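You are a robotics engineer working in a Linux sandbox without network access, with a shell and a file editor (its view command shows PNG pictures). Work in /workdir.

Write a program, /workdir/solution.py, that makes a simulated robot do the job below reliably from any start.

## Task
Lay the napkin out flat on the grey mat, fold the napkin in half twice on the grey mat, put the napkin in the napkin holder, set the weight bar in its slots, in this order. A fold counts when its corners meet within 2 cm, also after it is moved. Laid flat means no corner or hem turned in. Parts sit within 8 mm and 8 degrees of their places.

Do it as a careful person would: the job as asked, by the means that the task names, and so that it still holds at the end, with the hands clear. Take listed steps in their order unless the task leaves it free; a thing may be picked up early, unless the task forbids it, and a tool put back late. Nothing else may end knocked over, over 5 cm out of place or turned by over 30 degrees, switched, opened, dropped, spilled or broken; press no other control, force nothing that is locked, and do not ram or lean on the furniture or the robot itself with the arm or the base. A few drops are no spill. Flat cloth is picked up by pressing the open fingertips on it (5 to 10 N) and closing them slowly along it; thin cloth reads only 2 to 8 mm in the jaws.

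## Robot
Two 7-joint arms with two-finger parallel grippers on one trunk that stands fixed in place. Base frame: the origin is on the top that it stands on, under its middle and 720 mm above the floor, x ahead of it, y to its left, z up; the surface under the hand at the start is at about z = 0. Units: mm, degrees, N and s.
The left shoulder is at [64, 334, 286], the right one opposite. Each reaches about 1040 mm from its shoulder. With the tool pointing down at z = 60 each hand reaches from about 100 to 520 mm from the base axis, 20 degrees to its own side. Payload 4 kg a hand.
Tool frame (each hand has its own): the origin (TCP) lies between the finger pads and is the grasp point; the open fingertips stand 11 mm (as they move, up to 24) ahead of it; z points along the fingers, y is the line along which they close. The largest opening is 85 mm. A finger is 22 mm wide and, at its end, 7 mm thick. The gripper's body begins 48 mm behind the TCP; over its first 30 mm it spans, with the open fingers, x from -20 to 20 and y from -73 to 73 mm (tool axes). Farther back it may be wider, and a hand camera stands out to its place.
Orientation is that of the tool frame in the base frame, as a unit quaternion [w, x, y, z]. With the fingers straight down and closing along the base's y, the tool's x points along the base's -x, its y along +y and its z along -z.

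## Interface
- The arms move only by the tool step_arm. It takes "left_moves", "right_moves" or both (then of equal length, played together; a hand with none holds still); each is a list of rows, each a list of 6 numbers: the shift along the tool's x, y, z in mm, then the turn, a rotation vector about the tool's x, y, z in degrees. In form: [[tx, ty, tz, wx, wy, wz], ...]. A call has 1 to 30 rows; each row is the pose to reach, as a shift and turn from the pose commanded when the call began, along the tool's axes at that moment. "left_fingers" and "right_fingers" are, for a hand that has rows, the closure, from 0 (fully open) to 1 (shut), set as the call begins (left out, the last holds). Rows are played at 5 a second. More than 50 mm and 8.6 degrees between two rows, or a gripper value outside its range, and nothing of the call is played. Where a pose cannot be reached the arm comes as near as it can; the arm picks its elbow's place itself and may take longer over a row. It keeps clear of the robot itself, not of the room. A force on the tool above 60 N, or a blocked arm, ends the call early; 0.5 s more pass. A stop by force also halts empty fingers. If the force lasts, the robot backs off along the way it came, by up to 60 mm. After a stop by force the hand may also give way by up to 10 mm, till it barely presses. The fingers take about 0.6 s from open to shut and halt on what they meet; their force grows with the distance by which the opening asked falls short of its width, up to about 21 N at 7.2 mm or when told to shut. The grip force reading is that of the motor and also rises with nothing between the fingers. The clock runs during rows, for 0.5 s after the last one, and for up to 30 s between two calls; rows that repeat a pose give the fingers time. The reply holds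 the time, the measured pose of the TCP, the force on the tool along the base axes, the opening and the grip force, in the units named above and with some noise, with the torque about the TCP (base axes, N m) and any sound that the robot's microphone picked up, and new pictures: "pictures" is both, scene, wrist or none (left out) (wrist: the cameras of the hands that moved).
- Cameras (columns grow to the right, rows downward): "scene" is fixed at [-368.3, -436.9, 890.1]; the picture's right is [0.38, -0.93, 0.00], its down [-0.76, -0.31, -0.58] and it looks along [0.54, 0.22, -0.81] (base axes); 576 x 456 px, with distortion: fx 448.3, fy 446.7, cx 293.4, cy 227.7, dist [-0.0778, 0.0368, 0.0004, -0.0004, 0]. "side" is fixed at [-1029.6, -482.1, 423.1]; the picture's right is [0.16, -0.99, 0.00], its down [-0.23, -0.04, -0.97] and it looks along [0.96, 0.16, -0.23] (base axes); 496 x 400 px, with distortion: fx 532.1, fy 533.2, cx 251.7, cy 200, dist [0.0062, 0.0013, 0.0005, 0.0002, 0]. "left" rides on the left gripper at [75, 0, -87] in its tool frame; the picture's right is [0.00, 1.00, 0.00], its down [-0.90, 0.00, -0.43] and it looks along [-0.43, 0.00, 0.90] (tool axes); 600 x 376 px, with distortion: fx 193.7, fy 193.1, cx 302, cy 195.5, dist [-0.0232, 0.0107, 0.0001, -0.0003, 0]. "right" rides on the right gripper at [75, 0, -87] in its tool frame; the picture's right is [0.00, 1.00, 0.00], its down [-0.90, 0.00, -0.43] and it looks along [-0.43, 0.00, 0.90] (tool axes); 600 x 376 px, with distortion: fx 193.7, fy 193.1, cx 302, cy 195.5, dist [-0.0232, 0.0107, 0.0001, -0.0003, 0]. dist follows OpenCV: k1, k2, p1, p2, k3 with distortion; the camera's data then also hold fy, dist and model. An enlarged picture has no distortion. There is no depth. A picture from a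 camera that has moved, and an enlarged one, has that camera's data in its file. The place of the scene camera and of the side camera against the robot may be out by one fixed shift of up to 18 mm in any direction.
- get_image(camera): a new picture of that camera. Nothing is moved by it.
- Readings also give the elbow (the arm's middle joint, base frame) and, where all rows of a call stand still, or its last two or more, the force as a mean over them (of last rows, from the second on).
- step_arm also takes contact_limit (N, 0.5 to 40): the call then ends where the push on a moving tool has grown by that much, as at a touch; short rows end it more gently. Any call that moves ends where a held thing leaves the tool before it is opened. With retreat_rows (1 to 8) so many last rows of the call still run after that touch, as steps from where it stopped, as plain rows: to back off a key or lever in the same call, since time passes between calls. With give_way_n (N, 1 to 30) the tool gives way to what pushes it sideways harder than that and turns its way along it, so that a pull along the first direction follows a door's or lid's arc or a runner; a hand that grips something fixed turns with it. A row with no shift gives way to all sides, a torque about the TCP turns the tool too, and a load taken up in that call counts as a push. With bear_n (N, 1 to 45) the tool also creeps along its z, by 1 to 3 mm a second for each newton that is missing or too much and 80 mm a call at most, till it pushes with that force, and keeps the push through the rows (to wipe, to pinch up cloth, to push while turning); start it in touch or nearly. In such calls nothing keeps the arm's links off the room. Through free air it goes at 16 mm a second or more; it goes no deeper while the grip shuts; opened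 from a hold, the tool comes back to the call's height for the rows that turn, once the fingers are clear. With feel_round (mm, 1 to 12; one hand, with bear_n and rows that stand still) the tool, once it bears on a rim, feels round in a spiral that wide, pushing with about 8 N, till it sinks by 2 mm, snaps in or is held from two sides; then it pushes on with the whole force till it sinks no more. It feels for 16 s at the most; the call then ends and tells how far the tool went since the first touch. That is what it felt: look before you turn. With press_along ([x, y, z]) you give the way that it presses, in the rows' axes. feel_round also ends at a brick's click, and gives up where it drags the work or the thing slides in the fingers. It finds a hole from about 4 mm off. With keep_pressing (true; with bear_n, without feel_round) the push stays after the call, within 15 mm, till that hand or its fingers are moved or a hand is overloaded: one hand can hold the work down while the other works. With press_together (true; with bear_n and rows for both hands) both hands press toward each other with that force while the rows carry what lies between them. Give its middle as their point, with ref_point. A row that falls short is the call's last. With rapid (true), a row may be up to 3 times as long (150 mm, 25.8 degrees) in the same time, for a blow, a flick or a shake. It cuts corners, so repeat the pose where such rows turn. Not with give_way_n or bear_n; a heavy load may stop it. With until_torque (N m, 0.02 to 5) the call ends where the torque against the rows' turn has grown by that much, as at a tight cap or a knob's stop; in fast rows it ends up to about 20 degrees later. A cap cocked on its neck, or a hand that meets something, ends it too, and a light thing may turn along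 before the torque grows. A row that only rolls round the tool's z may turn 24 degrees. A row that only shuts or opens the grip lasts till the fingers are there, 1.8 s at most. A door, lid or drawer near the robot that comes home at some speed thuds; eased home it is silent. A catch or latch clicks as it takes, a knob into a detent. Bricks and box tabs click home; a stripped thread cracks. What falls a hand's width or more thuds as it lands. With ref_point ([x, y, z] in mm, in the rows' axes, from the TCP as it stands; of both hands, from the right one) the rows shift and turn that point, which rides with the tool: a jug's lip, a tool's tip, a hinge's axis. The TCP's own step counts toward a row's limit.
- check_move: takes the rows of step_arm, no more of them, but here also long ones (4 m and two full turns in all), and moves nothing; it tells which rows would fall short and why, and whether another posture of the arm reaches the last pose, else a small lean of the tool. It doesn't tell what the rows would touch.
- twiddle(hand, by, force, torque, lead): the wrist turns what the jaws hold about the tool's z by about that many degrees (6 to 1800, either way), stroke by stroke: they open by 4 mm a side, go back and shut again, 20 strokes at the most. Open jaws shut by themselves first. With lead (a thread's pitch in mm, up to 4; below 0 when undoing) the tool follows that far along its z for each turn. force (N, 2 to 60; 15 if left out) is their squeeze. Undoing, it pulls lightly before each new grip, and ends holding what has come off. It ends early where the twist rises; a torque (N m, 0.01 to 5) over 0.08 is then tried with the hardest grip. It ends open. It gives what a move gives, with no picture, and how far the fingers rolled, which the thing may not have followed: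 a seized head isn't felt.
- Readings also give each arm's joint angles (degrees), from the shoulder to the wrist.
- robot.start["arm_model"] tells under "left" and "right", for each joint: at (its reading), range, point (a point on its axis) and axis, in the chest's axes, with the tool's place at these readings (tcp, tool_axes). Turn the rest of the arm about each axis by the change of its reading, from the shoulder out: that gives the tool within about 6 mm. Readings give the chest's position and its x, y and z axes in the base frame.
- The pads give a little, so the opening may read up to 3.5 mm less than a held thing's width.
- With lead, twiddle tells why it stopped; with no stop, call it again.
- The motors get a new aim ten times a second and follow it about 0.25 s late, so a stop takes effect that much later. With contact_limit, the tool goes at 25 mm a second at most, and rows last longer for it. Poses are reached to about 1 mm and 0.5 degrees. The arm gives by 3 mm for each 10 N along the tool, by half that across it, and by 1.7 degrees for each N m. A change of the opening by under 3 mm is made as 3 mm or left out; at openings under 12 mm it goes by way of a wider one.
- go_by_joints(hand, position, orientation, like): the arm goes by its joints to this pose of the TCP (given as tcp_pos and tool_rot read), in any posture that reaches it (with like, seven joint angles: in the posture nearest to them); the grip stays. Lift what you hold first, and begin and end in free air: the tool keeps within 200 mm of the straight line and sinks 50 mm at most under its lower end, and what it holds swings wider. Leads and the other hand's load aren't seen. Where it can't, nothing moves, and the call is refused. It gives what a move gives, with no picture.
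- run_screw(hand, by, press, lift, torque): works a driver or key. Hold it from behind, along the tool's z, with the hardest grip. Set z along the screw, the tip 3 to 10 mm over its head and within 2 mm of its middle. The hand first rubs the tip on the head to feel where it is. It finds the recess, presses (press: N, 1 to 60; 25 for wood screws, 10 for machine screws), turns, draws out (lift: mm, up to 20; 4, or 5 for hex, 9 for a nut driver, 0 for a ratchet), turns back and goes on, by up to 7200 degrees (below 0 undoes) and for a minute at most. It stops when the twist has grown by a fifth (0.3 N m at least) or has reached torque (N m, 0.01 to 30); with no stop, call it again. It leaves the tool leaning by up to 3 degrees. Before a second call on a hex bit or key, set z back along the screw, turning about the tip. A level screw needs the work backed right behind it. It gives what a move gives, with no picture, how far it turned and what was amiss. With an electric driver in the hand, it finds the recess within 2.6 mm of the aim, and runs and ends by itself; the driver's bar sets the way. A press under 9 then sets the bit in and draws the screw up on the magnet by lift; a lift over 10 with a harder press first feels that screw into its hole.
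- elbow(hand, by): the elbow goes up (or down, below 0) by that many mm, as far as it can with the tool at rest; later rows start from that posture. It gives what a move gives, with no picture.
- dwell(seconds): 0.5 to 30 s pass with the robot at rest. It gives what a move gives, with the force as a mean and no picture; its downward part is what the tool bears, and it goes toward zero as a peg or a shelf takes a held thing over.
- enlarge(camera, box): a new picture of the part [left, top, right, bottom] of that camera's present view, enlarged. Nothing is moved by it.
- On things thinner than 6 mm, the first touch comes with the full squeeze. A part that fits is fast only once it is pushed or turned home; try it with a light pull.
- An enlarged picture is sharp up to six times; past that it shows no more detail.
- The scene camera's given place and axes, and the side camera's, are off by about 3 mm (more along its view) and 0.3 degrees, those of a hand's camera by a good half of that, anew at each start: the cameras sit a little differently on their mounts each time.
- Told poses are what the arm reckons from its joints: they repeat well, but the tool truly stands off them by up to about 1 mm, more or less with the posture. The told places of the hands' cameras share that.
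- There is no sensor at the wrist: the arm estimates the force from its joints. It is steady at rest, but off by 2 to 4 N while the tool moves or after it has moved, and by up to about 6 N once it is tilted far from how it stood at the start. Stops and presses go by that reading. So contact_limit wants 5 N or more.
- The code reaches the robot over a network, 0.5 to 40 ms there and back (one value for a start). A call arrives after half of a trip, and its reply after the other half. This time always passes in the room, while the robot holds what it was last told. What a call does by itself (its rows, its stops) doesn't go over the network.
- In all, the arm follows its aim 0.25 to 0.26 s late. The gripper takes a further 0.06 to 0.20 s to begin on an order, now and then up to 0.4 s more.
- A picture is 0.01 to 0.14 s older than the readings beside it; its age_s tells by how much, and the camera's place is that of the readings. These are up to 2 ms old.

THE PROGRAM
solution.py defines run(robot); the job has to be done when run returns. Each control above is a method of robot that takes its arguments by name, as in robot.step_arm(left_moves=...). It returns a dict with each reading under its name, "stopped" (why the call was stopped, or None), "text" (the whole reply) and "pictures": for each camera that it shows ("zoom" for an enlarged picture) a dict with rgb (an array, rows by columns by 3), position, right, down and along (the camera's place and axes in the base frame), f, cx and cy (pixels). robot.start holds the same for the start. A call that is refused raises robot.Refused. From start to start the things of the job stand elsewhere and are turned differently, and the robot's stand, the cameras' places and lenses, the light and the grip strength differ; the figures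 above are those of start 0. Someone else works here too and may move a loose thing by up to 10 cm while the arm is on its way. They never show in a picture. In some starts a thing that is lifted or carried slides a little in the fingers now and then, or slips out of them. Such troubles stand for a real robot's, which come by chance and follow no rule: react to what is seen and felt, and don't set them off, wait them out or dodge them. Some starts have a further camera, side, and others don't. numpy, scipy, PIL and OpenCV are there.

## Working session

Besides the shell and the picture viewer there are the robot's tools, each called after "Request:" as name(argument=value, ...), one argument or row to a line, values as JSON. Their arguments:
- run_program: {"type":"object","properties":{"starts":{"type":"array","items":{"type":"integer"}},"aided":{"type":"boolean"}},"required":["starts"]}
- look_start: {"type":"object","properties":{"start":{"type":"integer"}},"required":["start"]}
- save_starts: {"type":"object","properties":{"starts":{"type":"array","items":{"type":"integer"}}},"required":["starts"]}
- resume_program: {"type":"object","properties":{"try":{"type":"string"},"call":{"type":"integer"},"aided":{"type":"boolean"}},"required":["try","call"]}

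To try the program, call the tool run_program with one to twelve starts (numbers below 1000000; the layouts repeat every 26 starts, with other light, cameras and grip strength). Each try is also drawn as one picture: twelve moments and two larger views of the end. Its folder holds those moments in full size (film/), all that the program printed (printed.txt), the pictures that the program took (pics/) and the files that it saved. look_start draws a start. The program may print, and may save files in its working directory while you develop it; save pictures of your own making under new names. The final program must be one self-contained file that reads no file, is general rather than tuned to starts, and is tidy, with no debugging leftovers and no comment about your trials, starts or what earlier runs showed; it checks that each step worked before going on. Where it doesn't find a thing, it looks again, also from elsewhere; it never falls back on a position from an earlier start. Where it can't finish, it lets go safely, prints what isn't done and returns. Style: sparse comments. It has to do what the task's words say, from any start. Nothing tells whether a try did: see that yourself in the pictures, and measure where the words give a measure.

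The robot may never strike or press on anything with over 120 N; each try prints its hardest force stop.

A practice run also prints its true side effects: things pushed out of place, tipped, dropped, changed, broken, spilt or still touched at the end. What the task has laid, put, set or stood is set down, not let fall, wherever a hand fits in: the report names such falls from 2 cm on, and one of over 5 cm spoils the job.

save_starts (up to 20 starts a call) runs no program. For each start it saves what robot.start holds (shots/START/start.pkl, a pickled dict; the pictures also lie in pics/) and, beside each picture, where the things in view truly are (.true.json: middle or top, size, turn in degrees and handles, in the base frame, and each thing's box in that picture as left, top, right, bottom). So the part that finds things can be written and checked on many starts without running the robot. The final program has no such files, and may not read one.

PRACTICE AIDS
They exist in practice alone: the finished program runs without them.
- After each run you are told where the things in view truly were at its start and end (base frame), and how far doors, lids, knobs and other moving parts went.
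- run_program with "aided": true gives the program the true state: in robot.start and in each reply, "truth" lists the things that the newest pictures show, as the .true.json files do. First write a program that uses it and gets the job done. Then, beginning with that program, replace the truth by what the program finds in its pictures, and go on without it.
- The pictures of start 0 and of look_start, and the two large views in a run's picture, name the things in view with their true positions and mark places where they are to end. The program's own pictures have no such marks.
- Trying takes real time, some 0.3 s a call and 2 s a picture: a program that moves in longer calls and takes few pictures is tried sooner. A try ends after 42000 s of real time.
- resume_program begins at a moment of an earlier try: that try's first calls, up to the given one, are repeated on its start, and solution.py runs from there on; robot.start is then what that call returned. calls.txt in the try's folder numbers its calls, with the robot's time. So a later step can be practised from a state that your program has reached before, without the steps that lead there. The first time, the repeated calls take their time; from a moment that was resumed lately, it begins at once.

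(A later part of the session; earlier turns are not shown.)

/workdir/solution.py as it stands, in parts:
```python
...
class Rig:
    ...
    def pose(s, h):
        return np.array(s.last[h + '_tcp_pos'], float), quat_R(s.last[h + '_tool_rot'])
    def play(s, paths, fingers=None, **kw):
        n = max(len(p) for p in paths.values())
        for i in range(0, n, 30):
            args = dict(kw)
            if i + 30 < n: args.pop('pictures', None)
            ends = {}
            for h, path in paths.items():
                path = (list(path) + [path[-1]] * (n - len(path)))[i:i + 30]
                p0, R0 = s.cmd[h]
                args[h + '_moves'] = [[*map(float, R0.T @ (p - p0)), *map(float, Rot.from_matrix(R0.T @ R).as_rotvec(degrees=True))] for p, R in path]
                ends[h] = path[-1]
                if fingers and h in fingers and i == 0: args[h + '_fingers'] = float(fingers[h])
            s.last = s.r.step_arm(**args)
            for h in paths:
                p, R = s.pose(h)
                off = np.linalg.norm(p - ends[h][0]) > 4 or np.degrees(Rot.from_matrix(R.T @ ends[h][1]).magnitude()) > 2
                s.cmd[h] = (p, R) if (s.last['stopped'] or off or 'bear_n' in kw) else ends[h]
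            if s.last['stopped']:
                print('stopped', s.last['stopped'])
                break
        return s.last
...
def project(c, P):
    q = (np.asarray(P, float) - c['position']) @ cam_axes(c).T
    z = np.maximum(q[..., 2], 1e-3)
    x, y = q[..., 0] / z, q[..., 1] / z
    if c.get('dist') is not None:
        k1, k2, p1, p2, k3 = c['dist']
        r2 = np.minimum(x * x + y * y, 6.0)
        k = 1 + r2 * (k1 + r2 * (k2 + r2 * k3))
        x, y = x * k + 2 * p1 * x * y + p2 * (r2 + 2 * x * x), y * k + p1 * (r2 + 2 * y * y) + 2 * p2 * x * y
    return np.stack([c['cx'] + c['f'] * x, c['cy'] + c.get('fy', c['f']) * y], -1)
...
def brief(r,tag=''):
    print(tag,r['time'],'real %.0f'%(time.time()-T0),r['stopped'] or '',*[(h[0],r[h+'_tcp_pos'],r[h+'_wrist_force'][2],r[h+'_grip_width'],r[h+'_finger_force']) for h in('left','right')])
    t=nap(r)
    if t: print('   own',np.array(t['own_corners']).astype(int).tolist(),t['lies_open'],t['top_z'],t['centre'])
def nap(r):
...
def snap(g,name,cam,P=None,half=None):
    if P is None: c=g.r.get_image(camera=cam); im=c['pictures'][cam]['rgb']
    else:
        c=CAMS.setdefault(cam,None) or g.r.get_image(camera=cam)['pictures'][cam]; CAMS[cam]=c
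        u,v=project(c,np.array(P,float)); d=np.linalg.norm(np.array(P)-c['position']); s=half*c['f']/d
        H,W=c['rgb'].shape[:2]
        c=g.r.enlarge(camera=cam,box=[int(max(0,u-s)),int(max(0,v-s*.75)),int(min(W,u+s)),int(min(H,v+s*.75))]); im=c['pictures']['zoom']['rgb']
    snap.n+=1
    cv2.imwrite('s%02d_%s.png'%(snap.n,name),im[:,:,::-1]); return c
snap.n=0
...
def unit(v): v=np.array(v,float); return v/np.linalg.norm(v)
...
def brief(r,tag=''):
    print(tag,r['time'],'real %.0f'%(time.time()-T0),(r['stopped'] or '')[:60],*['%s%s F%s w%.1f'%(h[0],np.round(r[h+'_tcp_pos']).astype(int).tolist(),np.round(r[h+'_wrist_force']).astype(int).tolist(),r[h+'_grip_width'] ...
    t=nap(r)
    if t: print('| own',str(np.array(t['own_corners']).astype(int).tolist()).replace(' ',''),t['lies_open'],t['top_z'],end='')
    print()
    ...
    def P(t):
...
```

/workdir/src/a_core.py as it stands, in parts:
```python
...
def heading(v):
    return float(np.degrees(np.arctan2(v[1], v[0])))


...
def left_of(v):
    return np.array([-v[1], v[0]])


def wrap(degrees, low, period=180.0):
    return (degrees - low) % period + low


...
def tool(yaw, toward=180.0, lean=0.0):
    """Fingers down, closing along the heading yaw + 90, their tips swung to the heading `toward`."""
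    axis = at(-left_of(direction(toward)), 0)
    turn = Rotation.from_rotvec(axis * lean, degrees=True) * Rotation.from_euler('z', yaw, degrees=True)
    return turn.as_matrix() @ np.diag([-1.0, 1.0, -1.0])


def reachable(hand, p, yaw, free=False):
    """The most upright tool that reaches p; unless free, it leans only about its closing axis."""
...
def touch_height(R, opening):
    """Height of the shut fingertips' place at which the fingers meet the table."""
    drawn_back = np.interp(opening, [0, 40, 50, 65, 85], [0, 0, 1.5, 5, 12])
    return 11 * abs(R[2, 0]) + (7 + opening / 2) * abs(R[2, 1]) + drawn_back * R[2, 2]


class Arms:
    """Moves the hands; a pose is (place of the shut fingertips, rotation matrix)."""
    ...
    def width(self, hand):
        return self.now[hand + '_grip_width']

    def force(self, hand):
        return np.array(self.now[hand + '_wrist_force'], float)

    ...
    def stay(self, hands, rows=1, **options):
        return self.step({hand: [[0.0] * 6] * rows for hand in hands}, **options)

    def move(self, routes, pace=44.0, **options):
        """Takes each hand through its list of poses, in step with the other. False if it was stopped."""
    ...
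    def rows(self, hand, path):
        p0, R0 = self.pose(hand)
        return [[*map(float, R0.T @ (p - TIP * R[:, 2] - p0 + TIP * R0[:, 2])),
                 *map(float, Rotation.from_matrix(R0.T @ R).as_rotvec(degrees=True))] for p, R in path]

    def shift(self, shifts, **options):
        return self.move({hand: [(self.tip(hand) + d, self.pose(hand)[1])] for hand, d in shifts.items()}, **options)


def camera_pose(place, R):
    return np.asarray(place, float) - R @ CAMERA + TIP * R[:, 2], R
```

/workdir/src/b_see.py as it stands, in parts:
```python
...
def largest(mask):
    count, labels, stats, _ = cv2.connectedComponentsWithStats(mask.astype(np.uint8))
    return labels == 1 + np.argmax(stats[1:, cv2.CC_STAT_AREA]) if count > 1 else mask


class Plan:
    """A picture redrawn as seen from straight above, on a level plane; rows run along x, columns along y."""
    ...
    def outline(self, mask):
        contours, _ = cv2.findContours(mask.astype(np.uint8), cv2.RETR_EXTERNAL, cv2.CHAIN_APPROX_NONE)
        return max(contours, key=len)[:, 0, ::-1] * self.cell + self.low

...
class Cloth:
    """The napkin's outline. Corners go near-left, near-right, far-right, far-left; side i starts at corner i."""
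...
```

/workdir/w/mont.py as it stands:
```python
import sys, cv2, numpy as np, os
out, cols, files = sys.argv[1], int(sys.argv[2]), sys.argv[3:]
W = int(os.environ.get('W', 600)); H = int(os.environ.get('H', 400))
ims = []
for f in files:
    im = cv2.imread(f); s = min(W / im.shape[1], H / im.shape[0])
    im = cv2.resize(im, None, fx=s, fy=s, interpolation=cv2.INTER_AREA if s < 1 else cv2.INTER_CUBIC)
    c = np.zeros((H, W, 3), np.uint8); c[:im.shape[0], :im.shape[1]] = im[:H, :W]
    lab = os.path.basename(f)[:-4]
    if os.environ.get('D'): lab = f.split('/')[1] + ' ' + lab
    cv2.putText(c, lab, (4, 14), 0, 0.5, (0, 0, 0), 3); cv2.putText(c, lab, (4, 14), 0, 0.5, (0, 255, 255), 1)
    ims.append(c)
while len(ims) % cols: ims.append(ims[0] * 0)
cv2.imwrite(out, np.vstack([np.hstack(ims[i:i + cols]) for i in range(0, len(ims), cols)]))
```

View /workdir/w/a.png

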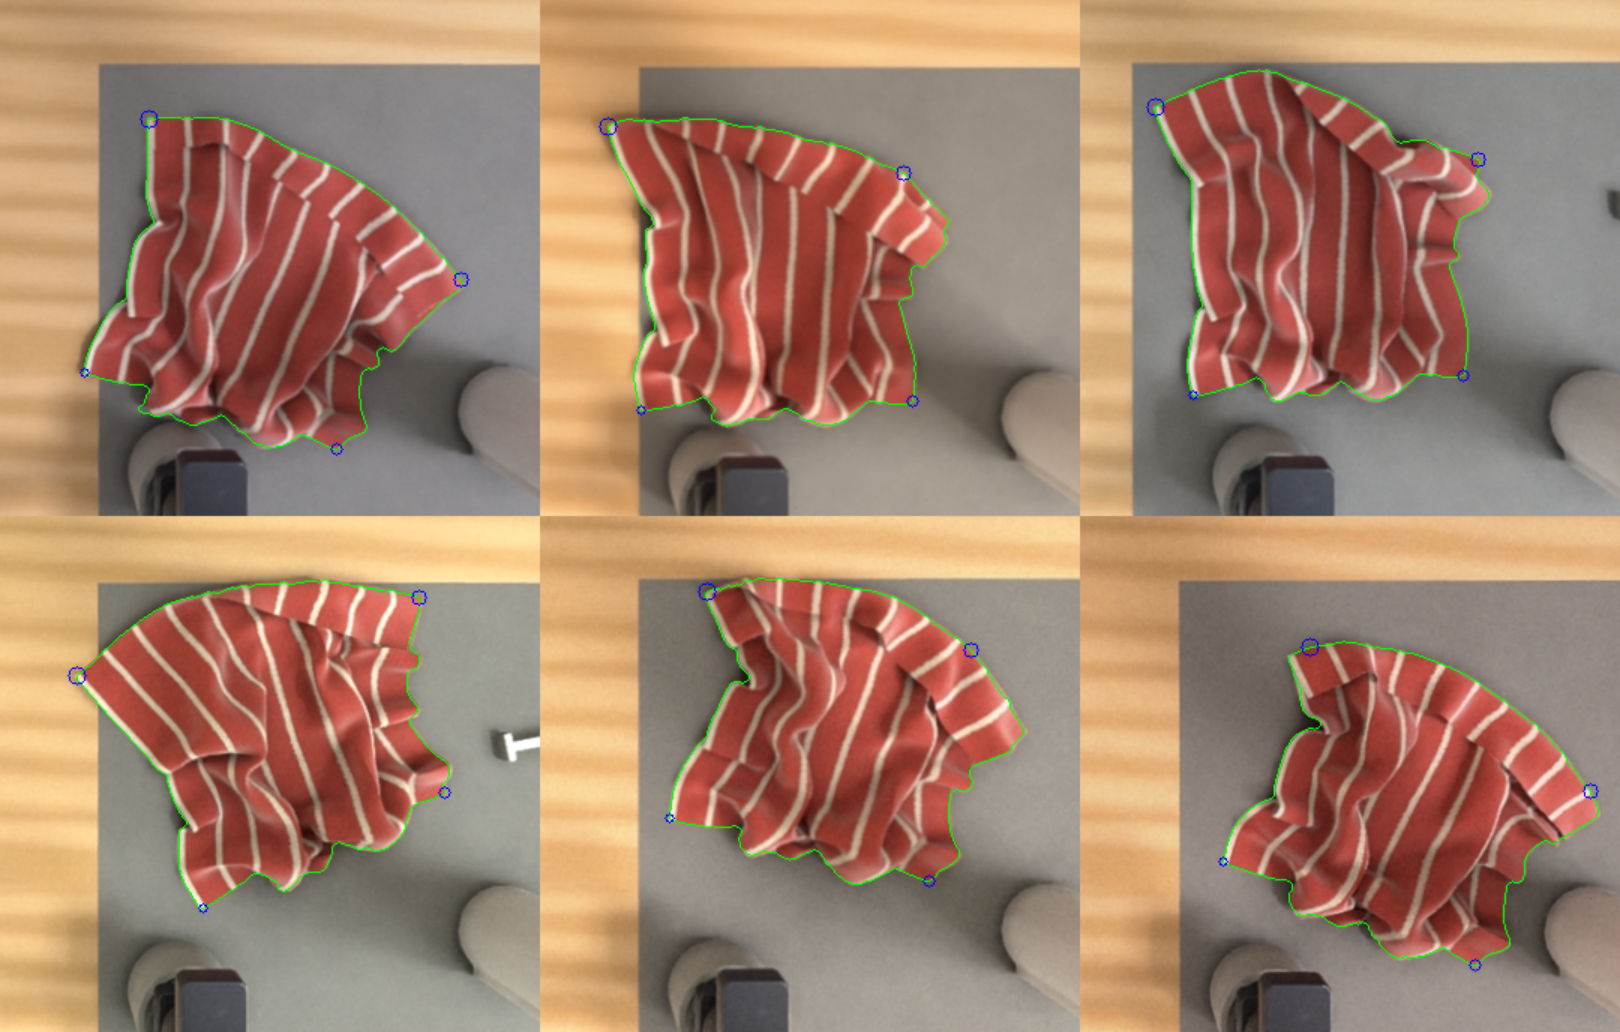

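```bash
cd /workdir
cat > mk.sh <<'EOF'
cd /workdir
if [ -n "$1" ]; then cat src/*.py w/dev.py > solution.py; [ -f "$1" ] && cat "$1" >> solution.py; else cat src/*.py > solution.py; fi
python3 -m py_compile solution.py && wc -l solution.py
EOF
cat > src/c_job.py <<'EOF'
class Job:
    def __init__(self, robot):
        self.robot = robot
        self.arms = Arms(robot)
        self.cloth = None

    def zoom(self, hand, box):
        return self.robot.enlarge(camera=hand, box=[int(v) for v in box])['pictures']['zoom']

    def survey(self):
        """Takes both hands out of the way and looks down on the napkin."""
        left = camera_pose((330, 110, 520), tool(90, 270, 25))
        right = camera_pose((400, -560, 400), tool(0, 180, 25))
        self.arms.move({'left': [left], 'right': [right]}, opening=OPENING)
        self.plan = Plan(self.zoom('left', (120, 0, 480, 226)), (-40, -440), (720, 240), 2.0)
        self.cloth = Cloth(self.plan, largest(self.plan.cloth()))
        return self.cloth

    def press(self, goals, opening, force=8.0):
        """Sets the fingertips down on the cloth."""
        arms = self.arms
        arms.move({hand: [(at(p, 75), R)] for hand, (p, R) in goals.items()}, opening=opening)
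        arms.move({hand: [(at(p, z + touch_height(R, opening)), R) for z in (12, 2)] for hand, (p, R) in goals.items()},
                  pace=30)
        for _ in range(4):
            arms.stay(goals, 2, bear_n=force)
            if all(-arms.force(hand) @ arms.pose(hand)[1][:, 2] > force - 2.5 for hand in goals):
                break

    def rise(self, hands, height=75.0, **options):
        self.arms.move({hand: [(at(self.arms.tip(hand), height), self.arms.pose(hand)[1])] for hand in hands}, **options)

    def drag(self, goals, opening, force=7.0):
        """Slides the pressed fingertips to these places."""
        arms, routes = self.arms, {}
        for hand, (p, R) in goals.items():
            tip, R0 = arms.pose(hand)
            routes[hand] = [(at(p, tip[2] - 1 + touch_height(R, opening) - touch_height(R0, opening)), R)]
        arms.move(routes, pace=25, bear_n=force)

    def draw_out(self):
        """Drags the far side away from the robot, which brings the near hem within reach and straightens it."""
        cloth = self.cloth
        near_left, near_right, far_right, far_left = cloth.corners
        far = unit(far_left + far_right - near_left - near_right)
        ends = {}
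        for hand, side in zip(HANDS, (1, -1)):
            end = cloth.outline[np.argmax(cloth.outline @ (0.6 * far + 0.8 * side * left_of(far)))]
            ends[hand] = cloth.inside(end, 20)
        half = min(np.linalg.norm(ends['left'] - ends['right']) + 40, SIDE - 50) / 2
        self.press({hand: (p, reachable(hand, p, 0, free=True)) for hand, p in ends.items()}, 0)
        self.drag({hand: ((610, -90 + side * half), tool(0)) for hand, side in zip(HANDS, (1, -1))}, 0)
        self.rise(HANDS)

    def pinch(self, goals, opening):
        """Gathers a ridge of cloth in each hand."""
        arms = self.arms
        self.press(goals, opening)
        arms.stay(goals, 1, bear_n=8.0, opening=0)

    def holds(self, hand):
        return self.arms.width(hand) > 1.3

    def shake_out(self):
        """Hangs the napkin by its near corners and lays it down toward the robot."""
        arms, cloth = self.arms, self.cloth
        opening, along, inside = 48, 30, 16
        goals = {}
        for hand, corner, turn in (('left', 0, 1), ('right', 1, -1)):
            hem = cloth.hem(corner, 0)
            p = cloth.corners[corner] + along * hem + inside * turn * left_of(hem)
            goals[hand] = p, reachable(hand, p, wrap(heading(hem) + 90, -90))
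        half = SIDE / 2 - along - 0.36 * opening
        self.press(goals, opening)
        span = arms.tip('right') - arms.tip('left')
        slack = np.linalg.norm(span) / 2 - half
        if slack > 3:
            way = at(unit(span[:2]), 0) * slack
            arms.shift({'left': way, 'right': -way}, pace=10, bear_n=8.0)
        arms.stay(goals, 1, bear_n=8.0, opening=0)
        start = (arms.tip('left') + arms.tip('right'))[:2] / 2

        def both(*stations):
            return {hand: [((x, -90 + side * half, z), tool(0, 180, lean)) for x, z, lean in stations]
                    for hand, side in zip(HANDS, (1, -1))}
        arms.shift({hand: (15, 0, 40) for hand in HANDS}, pace=20)
        arms.move(both((start[0] + 70, 170, 0), (480, 400, 0)), pace=35)
        arms.move(both((480, 320, 0), (320, 130, 20), (185, 30, 33), (125, 12, 33)), pace=30)
        arms.stay(HANDS, 1, opening=opening)
        arms.shift({hand: (45, 0, 70) for hand in HANDS})


def run(robot):
    job = Job(robot)
    job.survey()
    job.draw_out()
    job.survey()
    job.shake_out()
    job.survey()
EOF
cat > w/dev.py <<'EOF'


import sys, time, pickle
T0 = time.time(); LOG = open('log.txt', 'w'); NPIC = [0]
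def log(*a): print(*a, file=LOG, flush=True)
def nap(r):
    for t in r.get('truth') or []:
        if t['name'] == 'napkin': return t
def brief(r, tag=''):
    s = '%-16s t%.1f r%.0f ' % (tag, r['time'], time.time() - T0)
    for h in HANDS:
        w, x, y, z = r[h + '_tool_rot']; R = Rotation.from_quat([x, y, z, w]).as_matrix()
        s += '%s%s F%s w%.1f ' % (h[0], np.round(np.array(r[h + '_tcp_pos']) + 24 * R[:, 2]).astype(int).tolist(), np.round(r[h + '_wrist_force']).astype(int).tolist(), r[h + '_grip_width'])
    s = s.replace(', ', ',')
    t = nap(r)
    if t: s += '| %s %s %s' % (str(np.array(t['own_corners']).astype(int).tolist()).replace(' ', ''), t['lies_open'], t['top_z'])
    if r.get('stopped'): s += ' STOP ' + r['stopped'][:70]
    log(s)
_step = Arms.step
def step(self, rows, opening=None, **o):
    f = sys._getframe(1)
    while f.f_code.co_name in ('move', 'stay', 'shift', 'step'): f = f.f_back
    ok = _step(self, rows, opening, **o)
    brief(self.now, '%s:%d' % (f.f_code.co_name[:11], len(next(iter(rows.values())))))
    if 'short' in self.now['text'] and not self.now['stopped']: log('    TEXT', [l for l in self.now['text'].split('\n') if 'short' in l][0][:200])
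    return ok
Arms.step = step
def save(name, rgb):
    NPIC[0] += 1
    cv2.imwrite('s%02d_%s.png' % (NPIC[0], name), np.ascontiguousarray(np.clip(rgb, 0, 255).astype(np.uint8)[..., ::-1]))
def draw(P, c=None, marks=()):
    im = np.clip(P.rgb, 0, 255).astype(np.uint8).copy()
    px = lambda p: tuple(int(round(v)) for v in ((np.array(p[:2]) - P.low) / P.cell)[::-1])
    if c is not None:
        for p in c.outline: im[px(p)[::-1]] = (0, 255, 0)
        for i, p in enumerate(c.corners): cv2.circle(im, px(p), 3 + i, (0, 0, 255), 1)
    for p in marks: cv2.drawMarker(im, px(p), (255, 255, 0), 0, 8)
    return im[::-1, ::-1]
_survey = Job.survey
def survey(self, *a, **k):
    c = _survey(self, *a, **k)
    if c is not None:
        log('   SEEN area %.3f' % (c.area / SIDE ** 2), 'corners', c.corners.round().astype(int).tolist(), 'len', c.lengths.round().tolist(), 'square', c.square.round().astype(int).tolist())
    save('survey', draw(self.plan, c))
    return c
Job.survey = survey
_CAMS = {}
def snap(job, name, cam, P=None, half=None):
    r = job.robot
    if P is None: return save(name, r.get_image(camera=cam)['pictures'][cam]['rgb'])
    if cam in HANDS or cam not in _CAMS:
        try: _CAMS[cam] = r.get_image(camera=cam)['pictures'][cam]
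        except Exception: return
    c = _CAMS[cam]
    u, v = project(c, np.array(P, float)); s = half * c['f'] / np.linalg.norm(np.array(P) - c['position'])
    H, W = c['rgb'].shape[:2]; k = H / W
    save(name, r.enlarge(camera=cam, box=[int(max(0, u - s)), int(max(0, v - s * k)), int(min(W, u + s)), int(min(H, v + s * k))])['pictures']['zoom']['rgb'])
EOF
sh mk.sh dev
```

```text
419 solution.py
```

Request:
run_program(
  starts=[0,7,12],
  aided=true,
)

```text
start 0: the program ran to its end; ended at 46 s after 23 calls; force stops 0; side effects: none; picture: runs/015_start0/film.png
truly, at the start (base frame, mm): napkin middle [184.0, -89.0, 10.0], its own corners [[99.0, 96.0, 8.0], [20.0, -163.0, 1.0], [156.0, -241.0, 4.0], [326.0, 29.0, 2.0]], 57% lying open; grey mat top [182.0, -180.0, 0.0], turned -90.0 degrees; napkin holder top [100.0, -580.0, 4.0], turned -90.0 degrees; weight bar middle [299.0, -519.0, 17.0], turned -112.0 degrees
truly, at the end (base frame, mm): napkin middle [294.0, -95.0, 2.0], its own corners [[103.0, 52.0, 1.0], [106.0, -266.0, 1.0], [476.0, -281.0, 1.0], [464.0, 98.0, 1.0]], 93% lying open; grey mat top [182.0, -180.0, 0.0], turned -90.0 degrees; napkin holder top [100.0, -580.0, 4.0], turned -90.0 degrees; weight bar middle [299.0, -519.0, 17.0], turned -112.0 degrees; napkin holder middle [100.0, -580.0, 21.0], turned -90.0 degrees

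start 7: the program ran to its end; ended at 41 s after 20 calls; force stops 0; side effects: none; picture: runs/015_start7/film.png
truly, at the start (base frame, mm): napkin middle [267.0, -108.0, 11.0], its own corners [[80.0, -24.0, 1.0], [197.0, -272.0, 1.0], [341.0, -230.0, 4.0], [317.0, 104.0, 4.0]], 58% lying open; grey mat top [182.0, -180.0, 0.0], turned -90.0 degrees; napkin holder top [100.0, -580.0, 4.0], turned -90.0 degrees; weight bar middle [271.0, -450.0, 17.0], turned -79.0 degrees
truly, at the end (base frame, mm): napkin middle [348.0, 32.0, 12.0], its own corners [[100.0, 68.0, 1.0], [368.0, 78.0, 1.0], [426.0, -19.0, 2.0], [373.0, 126.0, 1.0]], 34% lying open; grey mat top [182.0, -180.0, 0.0], turned -90.0 degrees; napkin holder top [100.0, -580.0, 4.0], turned -90.0 degrees; weight bar middle [271.0, -450.0, 17.0], turned -79.0 degrees; napkin holder middle [100.0, -580.0, 21.0], turned -90.0 degrees

start 12: the program ran to its end; ended at 45 s after 22 calls; force stops 0; side effects: none; picture: runs/015_start12/film.png
truly, at the start (base frame, mm): napkin middle [193.0, -150.0, 11.0], its own corners [[129.0, 37.0, 1.0], [25.0, -216.0, 1.0], [153.0, -303.0, 2.0], [294.0, -48.0, 3.0]], 53% lying open; grey mat top [182.0, -180.0, 0.0], turned -90.0 degrees; napkin holder top [100.0, -580.0, 4.0], turned -90.0 degrees; weight bar middle [278.0, -510.0, 17.0], turned 93.0 degrees; napkin holder middle [100.0, -580.0, 21.0], turned -90.0 degrees
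truly, at the end (base frame, mm): napkin middle [297.0, -95.0, 1.0], its own corners [[107.0, 82.0, 2.0], [107.0, -266.0, 1.0], [477.0, -284.0, 1.0], [478.0, 95.0, 2.0]], 97% lying open; grey mat top [182.0, -180.0, 0.0], turned -90.0 degrees; napkin holder top [100.0, -580.0, 4.0], turned -90.0 degrees; weight bar middle [278.0, -510.0, 17.0], turned 93.0 degrees; napkin holder middle [100.0, -580.0, 21.0], turned -90.0 degrees
```

```bash
cd /workdir; for s in 0 7 12; do cat runs/015_start$s/log.txt; echo; done; W=450 H=500 D=1 python3 w/mont.py w/m0.png 3 runs/015_start{0,7,12}/s0*.png
```

```text
survey:12        t3.7 r2 l[330,131,388] F[0,-2,1] w85.1 r[421,-560,268] F[2,0,1] w85.1 | [[99,96,8],[20,-163,1],[156,-241,4],[326,29,2]] 0.57 45.0
   SEEN area 0.564 corners [[101, 94], [28, -162], [197, -282], [356, 30]] len [267.0, 208.0, 350.0, 263.0] square [[95, 80], [21, -132], [224, -303], [388, 7]]
press:12         t7.5 r5 l[325,12,75] F[0,-2,0] w0.0 r[189,-253,76] F[2,0,0] w0.0 | [[99,96,8],[20,-163,1],[156,-241,4],[326,29,2]] 0.57 45.0
press:4          t9.6 r9 l[321,9,3] F[1,-1,1] w0.0 r[190,-252,7] F[1,1,2] w0.0 | [[99,96,8],[20,-163,1],[156,-241,4],[326,30,2]] 0.57 45.0
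press:2          t10.5 r11 l[322,9,2] F[0,0,10] w0.0 r[190,-253,5] F[2,0,2] w0.0 | [[99,96,8],[20,-163,1],[156,-244,6],[326,28,7]] 0.57 45.0
press:2          t11.5 r13 l[322,9,2] F[0,0,8] w0.0 r[190,-253,5] F[3,0,7] w0.0 | [[99,96,8],[20,-163,1],[156,-244,7],[326,28,6]] 0.57 45.0
drag:17          t15.4 r26 l[610,69,2] F[-1,-2,7] w0.0 r[609,-251,1] F[-3,1,8] w0.0 | [[305,62,1],[339,-302,1],[580,-264,4],[614,88,6]] 0.84 19.0
rise:2           t16.3 r28 l[609,71,70] F[1,-2,1] w0.0 r[608,-250,71] F[1,0,-1] w0.0 | [[305,62,1],[339,-302,1],[582,-269,2],[612,88,2]] 0.85 16.0
survey:12        t19.4 r30 l[331,130,388] F[-1,-2,2] w85.1 r[421,-560,267] F[1,1,-1] w85.1 | [[305,62,1],[339,-302,1],[582,-269,2],[612,88,2]] 0.85 16.0
   SEEN area 0.824 corners [[310, 62], [340, -296], [636, -281], [640, 91]] len [360.0, 297.0, 372.0, 331.0] square [[311, 63], [338, -294], [640, -275], [645, 90]]
press:12         t22.6 r32 l[326,32,75] F[0,-1,1] w48.1 r[352,-266,74] F[0,1,2] w48.1 | [[305,62,1],[339,-302,1],[582,-269,2],[612,88,2]] 0.85 16.0
press:4          t23.9 r33 l[327,34,1] F[-1,0,1] w48.1 r[352,-264,1] F[1,0,1] w48.1 | [[305,62,1],[339,-302,1],[582,-269,2],[612,88,2]] 0.85 16.0
press:2          t24.8 r35 l[327,34,-1] F[0,0,4] w48.3 r[352,-263,-2] F[0,0,6] w48.3 | [[305,62,1],[339,-302,1],[582,-269,2],[612,88,2]] 0.85 16.0
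press:2          t25.8 r38 l[327,33,-2] F[-1,0,9] w49.2 r[352,-263,-2] F[0,1,8] w48.8 | [[305,62,1],[339,-302,1],[582,-269,2],[612,88,2]] 0.85 16.0
shake_out:1      t26.5 r40 l[328,25,-2] F[1,0,7] w48.8 r[351,-255,-2] F[0,-3,6] w48.8 | [[306,54,1],[338,-294,1],[582,-269,2],[612,88,2]] 0.84 16.0
shake_out:1      t32.0 r59 l[328,24,1] F[-1,-1,8] w3.9 r[352,-255,1] F[1,-1,6] w2.3 | [[306,34,0],[337,-272,1],[582,-270,2],[609,87,2]] 0.81 16.0
shake_out:3      t33.1 r64 l[343,24,38] F[-1,-2,-1] w2.1 r[366,-254,39] F[2,1,0] w2.3 | [[322,30,27],[351,-263,24],[582,-270,2],[609,87,2]] 0.78 52.0
shake_out:12     t36.2 r76 l[479,49,400] F[0,-2,1] w2.1 r[481,-230,400] F[0,0,0] w2.3 | [[459,55,390],[465,-238,386],[509,-279,73],[543,81,82]] 0.18 415.0
shake_out:21     t41.0 r95 l[124,51,13] F[0,-1,0] w2.1 r[125,-229,11] F[2,1,1] w2.3 | [[104,54,10],[106,-241,12],[476,-281,1],[463,98,1]] 0.9 34.0
shake_out:1      t42.1 r98 l[124,51,13] F[0,-1,0] w48.1 r[125,-229,11] F[1,0,2] w48.3 | [[103,52,1],[106,-266,1],[476,-281,1],[464,98,1]] 0.93 17.0
shake_out:2      t43.0 r99 l[169,50,83] F[0,-1,0] w48.1 r[171,-229,82] F[1,1,-1] w48.3 | [[103,52,1],[106,-266,1],[476,-281,1],[464,98,1]] 0.93 17.0
survey:12        t46.1 r101 l[332,131,387] F[1,-2,1] w85.1 r[420,-560,268] F[1,2,1] w85.1 | [[103,52,1],[106,-266,1],[476,-281,1],[464,98,1]] 0.93 17.0
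   SEEN area 0.902 corners [[104, 64], [112, -262], [472, -275], [461, 97]] len [326.0, 360.0, 372.0, 359.0] square [[119, 53], [110, -262], [483, -283], [469, 95]]

survey:12        t3.0 r2 l[329,132,388] F[0,-1,-1] w85.1 r[421,-560,267] F[1,-1,0] w85.1 | [[80,-24,1],[197,-272,1],[341,-230,4],[317,104,4]] 0.58 45.0
   SEEN area 0.559 corners [[83, -23], [198, -264], [395, -238], [316, 103]] len [268.0, 198.0, 350.0, 264.0] square [[89, -29], [173, -254], [423, -224], [372, 107]]
press:12         t6.2 r4 l[304,67,75] F[0,0,0] w0.0 r[370,-215,75] F[2,0,-2] w0.0 | [[80,-24,1],[197,-272,1],[341,-230,4],[317,104,4]] 0.58 45.0
press:4          t7.5 r7 l[304,67,2] F[-2,-1,2] w0.0 r[369,-215,2] F[2,1,0] w0.0 | [[80,-24,1],[197,-272,1],[341,-231,4],[317,103,4]] 0.58 45.0
press:2          t8.4 r10 l[304,67,1] F[-2,0,8] w0.0 r[369,-215,2] F[0,0,11] w0.0 | [[80,-24,1],[197,-272,1],[341,-231,3],[317,103,3]] 0.58 45.0
drag:13          t11.5 r24 l[610,71,1] F[-3,1,7] w0.0 r[610,-251,2] F[-1,1,6] w0.0 | [[279,34,1],[341,-277,1],[583,-267,3],[625,102,13]] 0.81 23.0
rise:2           t12.4 r26 l[610,72,70] F[0,1,-1] w0.0 r[609,-252,71] F[1,0,-3] w0.0 | [[279,34,1],[341,-277,1],[584,-263,2],[638,100,11]] 0.84 23.0
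survey:12        t15.5 r29 l[330,131,388] F[0,0,-1] w85.1 r[420,-558,269] F[1,0,0] w85.1 | [[279,34,1],[341,-277,1],[584,-263,2],[638,100,11]] 0.84 23.0
   SEEN area 0.814 corners [[280, 34], [342, -272], [634, -270], [636, 100]] len [312.0, 291.0, 371.0, 363.0] square [[280, 36], [345, -286], [635, -269], [651, 95]]
press:11         t18.4 r31 l[298,8,74] F[0,0,0] w48.4 r[356,-242,74] F[2,0,-2] w48.4 | [[279,34,1],[341,-277,1],[584,-263,2],[638,100,11]] 0.84 23.0
press:4          t19.8 r33 l[302,8,1] F[0,0,0] w48.4 r[357,-241,0] F[0,0,-1] w48.4 | [[279,34,1],[345,-280,1],[584,-263,2],[638,100,11]] 0.84 22.0
press:2          t20.7 r36 l[302,8,-2] F[-1,2,10] w48.7 r[357,-240,-1] F[-1,-1,10] w48.7 | [[279,34,0],[345,-279,0],[584,-263,2],[638,100,11]] 0.84 22.0
shake_out:1      t26.2 r60 l[304,3,1] F[1,-4,8] w2.5 r[357,-238,2] F[1,4,7] w0.0 | [[284,12,0],[377,-284,3],[584,-264,2],[638,99,11]] 0.81 27.0
shake_out:3      t27.2 r64 l[314,9,30] F[-1,-1,0] w2.0 r[370,-241,33] F[1,1,-1] w0.0 | [[295,14,17],[342,-282,1],[584,-264,2],[638,99,11]] 0.82 43.0 STOP stopped in row 3 (right hand): the held thing left the tool; the comma
shake_out:12     t30.9 r77 l[480,49,400] F[-1,1,-1] w2.0 r[480,-230,400] F[2,2,-2] w0.0 | [[463,56,385],[482,126,86],[487,-18,13],[517,124,86]] 0.12 413.0
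shake_out:21     t35.6 r94 l[126,50,12] F[1,-1,1] w2.0 r[124,-227,13] F[1,-1,0] w0.0 | [[104,60,11],[368,78,1],[426,-19,1],[373,126,1]] 0.33 38.0
shake_out:1      t36.7 r97 l[126,50,12] F[1,-1,0] w48.4 r[125,-227,13] F[1,-2,0] w48.4 | [[100,68,1],[368,78,1],[426,-19,2],[373,126,1]] 0.34 38.0
shake_out:2      t37.6 r97 l[171,50,82] F[1,1,1] w48.4 r[170,-227,83] F[-1,0,-1] w48.4 | [[100,68,1],[368,78,1],[426,-19,2],[373,126,1]] 0.34 38.0
survey:12        t40.5 r99 l[330,130,388] F[-1,0,0] w85.1 r[422,-560,267] F[0,-1,0] w85.1 | [[100,68,1],[368,78,1],[426,-19,2],[373,126,1]] 0.34 38.0
   SEEN area 0.318 corners [[366, 126], [101, 44], [443, -62], [496, 64]] len [278.0, 358.0, 136.0, 143.0] square [[363, 119], [24, 59], [471, -71], [511, 61]]

survey:12        t2.9 r2 l[330,131,388] F[-1,1,0] w85.2 r[421,-560,267] F[-1,1,0] w85.2 | [[129,37,1],[25,-216,1],[153,-303,2],[294,-48,3]] 0.53 46.0
   SEEN area 0.529 corners [[130, 34], [26, -216], [196, -335], [346, -58]] len [271.0, 207.0, 315.0, 235.0] square [[123, 20], [13, -204], [228, -351], [376, -75]]
press:12         t6.7 r5 l[307,-60,75] F[0,1,0] w0.0 r[185,-313,76] F[-2,-3,0] w0.0 | [[129,37,1],[25,-216,1],[153,-303,2],[294,-48,3]] 0.53 46.0
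press:4          t8.7 r8 l[306,-62,2] F[0,1,2] w0.0 r[183,-314,8] F[-1,0,-2] w0.0 | [[129,37,1],[25,-216,1],[152,-303,3],[293,-48,1]] 0.53 46.0
press:2          t9.7 r10 l[306,-62,1] F[-2,4,9] w0.0 r[182,-314,6] F[2,0,13] w0.0 | [[129,37,1],[25,-216,1],[151,-305,5],[293,-48,1]] 0.53 46.0
drag:18          t13.8 r22 l[609,69,1] F[-4,1,8] w0.0 r[607,-248,2] F[-2,-1,7] w0.0 | [[320,102,1],[315,-263,1],[580,-253,13],[597,84,1]] 0.84 18.0
rise:2           t14.7 r24 l[609,71,71] F[1,1,0] w0.0 r[606,-249,70] F[-1,1,-1] w0.0 | [[320,102,1],[315,-263,1],[583,-266,9],[596,90,2]] 0.85 12.0
survey:12        t17.7 r26 l[331,132,389] F[-1,1,1] w85.2 r[421,-561,266] F[0,0,0] w85.2 | [[320,102,1],[315,-263,1],[583,-266,9],[596,90,2]] 0.85 12.0
   SEEN area 0.833 corners [[322, 100], [317, -263], [622, -272], [636, 97]] len [363.0, 305.0, 369.0, 315.0] square [[324, 103], [312, -259], [633, -271], [646, 89]]
press:13         t21.1 r29 l[337,68,75] F[0,3,1] w48.0 r[331,-232,74] F[-1,-1,1] w48.0 | [[320,102,1],[315,-263,1],[583,-266,9],[596,90,2]] 0.85 12.0
press:4          t23.1 r31 l[337,70,2] F[-1,2,2] w48.0 r[330,-232,1] F[0,1,0] w48.0 | [[320,102,1],[315,-263,1],[583,-266,9],[596,90,2]] 0.85 12.0
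press:2          t24.0 r32 l[337,70,-2] F[1,2,5] w48.0 r[330,-232,-2] F[0,0,6] w48.4 | [[320,102,1],[315,-263,1],[583,-266,9],[596,90,2]] 0.85 12.0
press:2          t24.9 r34 l[337,70,-2] F[0,2,8] w48.4 r[330,-232,-2] F[-1,0,9] w48.8 | [[320,102,1],[315,-263,1],[583,-266,9],[596,90,2]] 0.85 12.0
shake_out:2      t25.8 r37 l[338,60,-2] F[0,1,9] w48.4 r[330,-222,-2] F[1,-3,9] w49.2 | [[321,91,1],[316,-255,1],[583,-266,9],[596,91,2]] 0.84 17.0
shake_out:1      t31.4 r58 l[337,59,1] F[1,0,9] w2.4 r[331,-221,1] F[2,0,8] w2.4 | [[319,71,0],[315,-236,1],[584,-270,6],[595,90,2]] 0.82 16.0
shake_out:3      t32.5 r62 l[352,58,39] F[1,1,0] w2.4 r[345,-221,38] F[-1,0,-1] w2.4 | [[335,66,28],[329,-228,24],[584,-270,6],[595,90,2]] 0.79 54.0
shake_out:12     t35.5 r74 l[480,51,399] F[2,2,2] w2.4 r[481,-231,399] F[0,0,-1] w2.4 | [[462,55,387],[465,-238,385],[516,-279,76],[527,86,80]] 0.17 414.0
shake_out:21     t40.2 r92 l[127,50,12] F[1,2,2] w2.4 r[124,-232,13] F[0,-2,1] w2.4 | [[107,59,12],[106,-244,13],[477,-285,1],[477,95,2]] 0.94 32.0
shake_out:1      t41.3 r95 l[126,50,11] F[1,2,2] w48.0 r[124,-232,13] F[0,-2,1] w48.0 | [[107,82,2],[107,-266,1],[477,-284,1],[478,95,2]] 0.97 19.0
shake_out:2      t42.4 r96 l[172,50,82] F[0,2,1] w48.0 r[170,-232,83] F[-3,-2,-1] w48.0 | [[107,82,2],[107,-266,1],[477,-284,1],[478,95,2]] 0.97 19.0
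survey:12        t45.3 r98 l[331,131,387] F[-1,-1,1] w85.2 r[423,-559,266] F[-1,-1,-2] w85.2 | [[107,82,2],[107,-266,1],[477,-284,1],[478,95,2]] 0.97 19.0
   SEEN area 0.964 corners [[107, 82], [107, -264], [472, -282], [473, 92]] len [346.0, 365.0, 375.0, 366.0] square [[115, 85], [109, -268], [480, -285], [481, 89]]
```

View /workdir/w/m0.png

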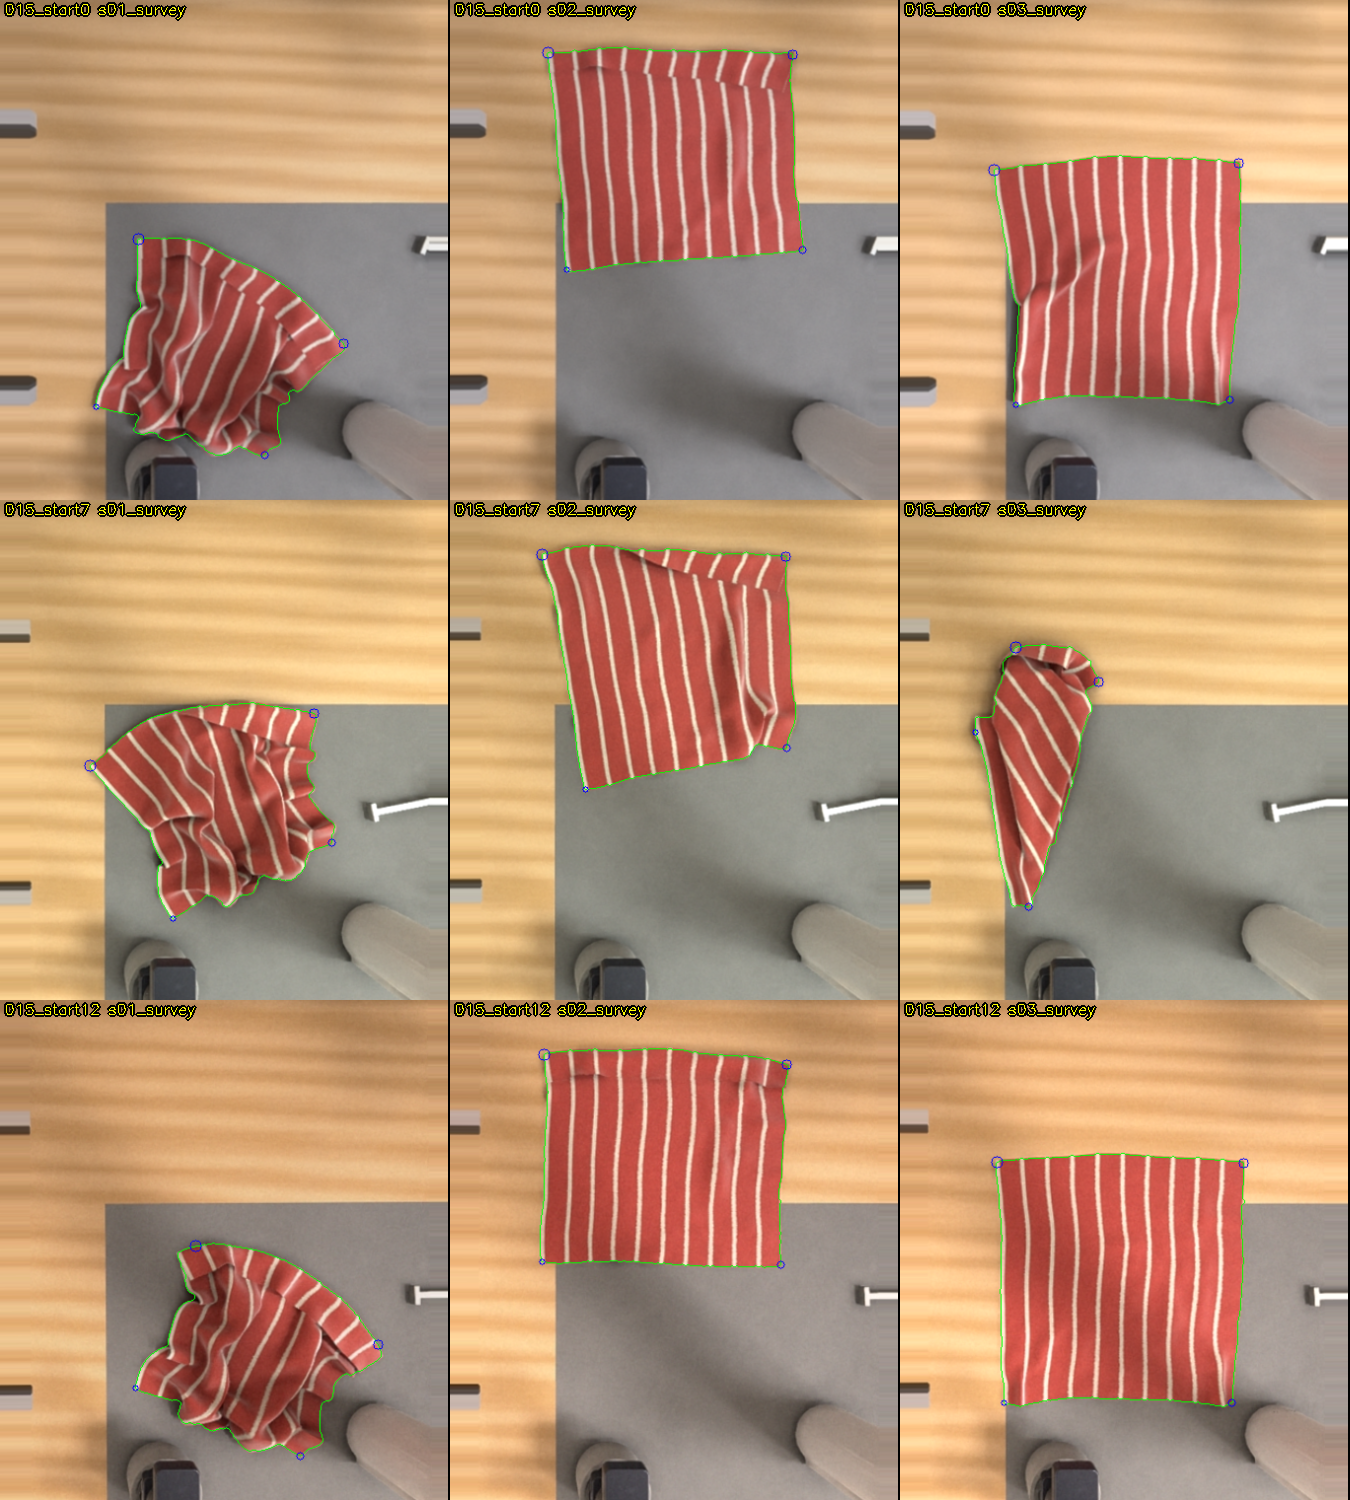

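```bash
cd /workdir
cat > w/e1.py <<'EOF'

def slide(self):
    c=self.cloth; ins=np.array([25,32.])
    goals={}; ends={}
    for hand,k,s in(('left',0,1),('right',1,-1)):
        hem=c.hem(k,0); p=c.corners[k]+ins[1]*hem+ins[0]*s*left_of(hem)
        R=tool(0,180,25) if s>0 else tool(0,222,34)
        goals[hand]=(p,R); ends[hand]=((52+ins[0],-91+s*(SIDE/2+1-ins[1])),R)
    self.press(goals,0); self.drag(ends,0)
    self.arms.shift({h:(50,0,80) for h in HANDS})
def fold1(self):
    c=self.cloth; a=self.arms; q=c.square
    mids={'left':(q[0]+q[3])/2,'right':(q[1]+q[2])/2}
    e=unit(mids['left']-mids['right']); ins=45; w=50
    goals={}
    for hand,s in zip(HANDS,(1,-1)):
        p=mids[hand]-s*ins*e; goals[hand]=(p,reachable(hand,p,heading(e)))
    self.pinch(goals,w)
    snap(self,'shut','scene',(240,-90,0),300)
    y={h:a.tip(h)[1] for h in HANDS}; x0=a.tip('left')[0]
    K=lambda *ks:{h:[((x,y[h],z),reachable(h,(x,y[h]),90)) for x,z in ks] for h in HANDS}
    a.shift({h:(0,0,40) for h in HANDS},pace=20)
    a.move(K((x0+50,130),(x0+130,195),(430,205)),pace=30)
    snap(self,'hang','scene',(400,-90,100),300)
    a.move(K((400,170),(350,125)),pace=25)
    snap(self,'lay','scene',(350,-90,50),300)
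    a.move(K((280,60),(232,18)),pace=25)
    snap(self,'laid','scene',(300,-90,0),300)
    a.stay(HANDS,1,opening=50)
    snap(self,'open','scene',(300,-90,0),300)
    self.rise(HANDS)
def run(robot):
    job=Job(robot)
    job.survey(); slide(job); job.survey(); fold1(job); job.survey()
    snap(job,'end','scene',(300,-90,0),300)
EOF
sh mk.sh w/e1.py; tail -3 runs/015_start12/calls.txt | cut -c1-150; tail -3 runs/015_start0/calls.txt | cut -c1-150
```

```text
454 solution.py
20 42.4 s step_arm
21 45.3 s step_arm
22 45.3 s enlarge
21 43.0 s step_arm
22 46.1 s step_arm
23 46.1 s enlarge
```

Request:
resume_program(
  try="runs/015_start12",
  call=22,
  aided=true,
)

```text
start 12: the program ran to its end; ended at 82 s after 30 calls; force stops 0; side effects: none; picture: runs/016_start12/film.png
truly, at the start (base frame, mm): napkin middle [193.0, -150.0, 11.0], its own corners [[129.0, 37.0, 1.0], [25.0, -216.0, 1.0], [153.0, -303.0, 2.0], [294.0, -48.0, 3.0]], 53% lying open; grey mat top [182.0, -180.0, 0.0], turned -90.0 degrees; napkin holder top [100.0, -580.0, 4.0], turned -90.0 degrees; weight bar middle [278.0, -510.0, 17.0], turned 93.0 degrees; napkin holder middle [100.0, -580.0, 21.0], turned -90.0 degrees
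truly, at the end (base frame, mm): napkin middle [303.0, -95.0, 5.0], its own corners [[350.0, 94.0, 1.0], [290.0, -221.0, 3.0], [399.0, -284.0, 1.0], [397.0, 90.0, 1.0]], 51% lying open; grey mat top [182.0, -180.0, 0.0], turned -90.0 degrees; napkin holder top [100.0, -580.0, 4.0], turned -90.0 degrees; weight bar middle [278.0, -510.0, 17.0], turned 93.0 degrees; napkin holder middle [100.0, -580.0, 21.0], turned -90.0 degrees
```

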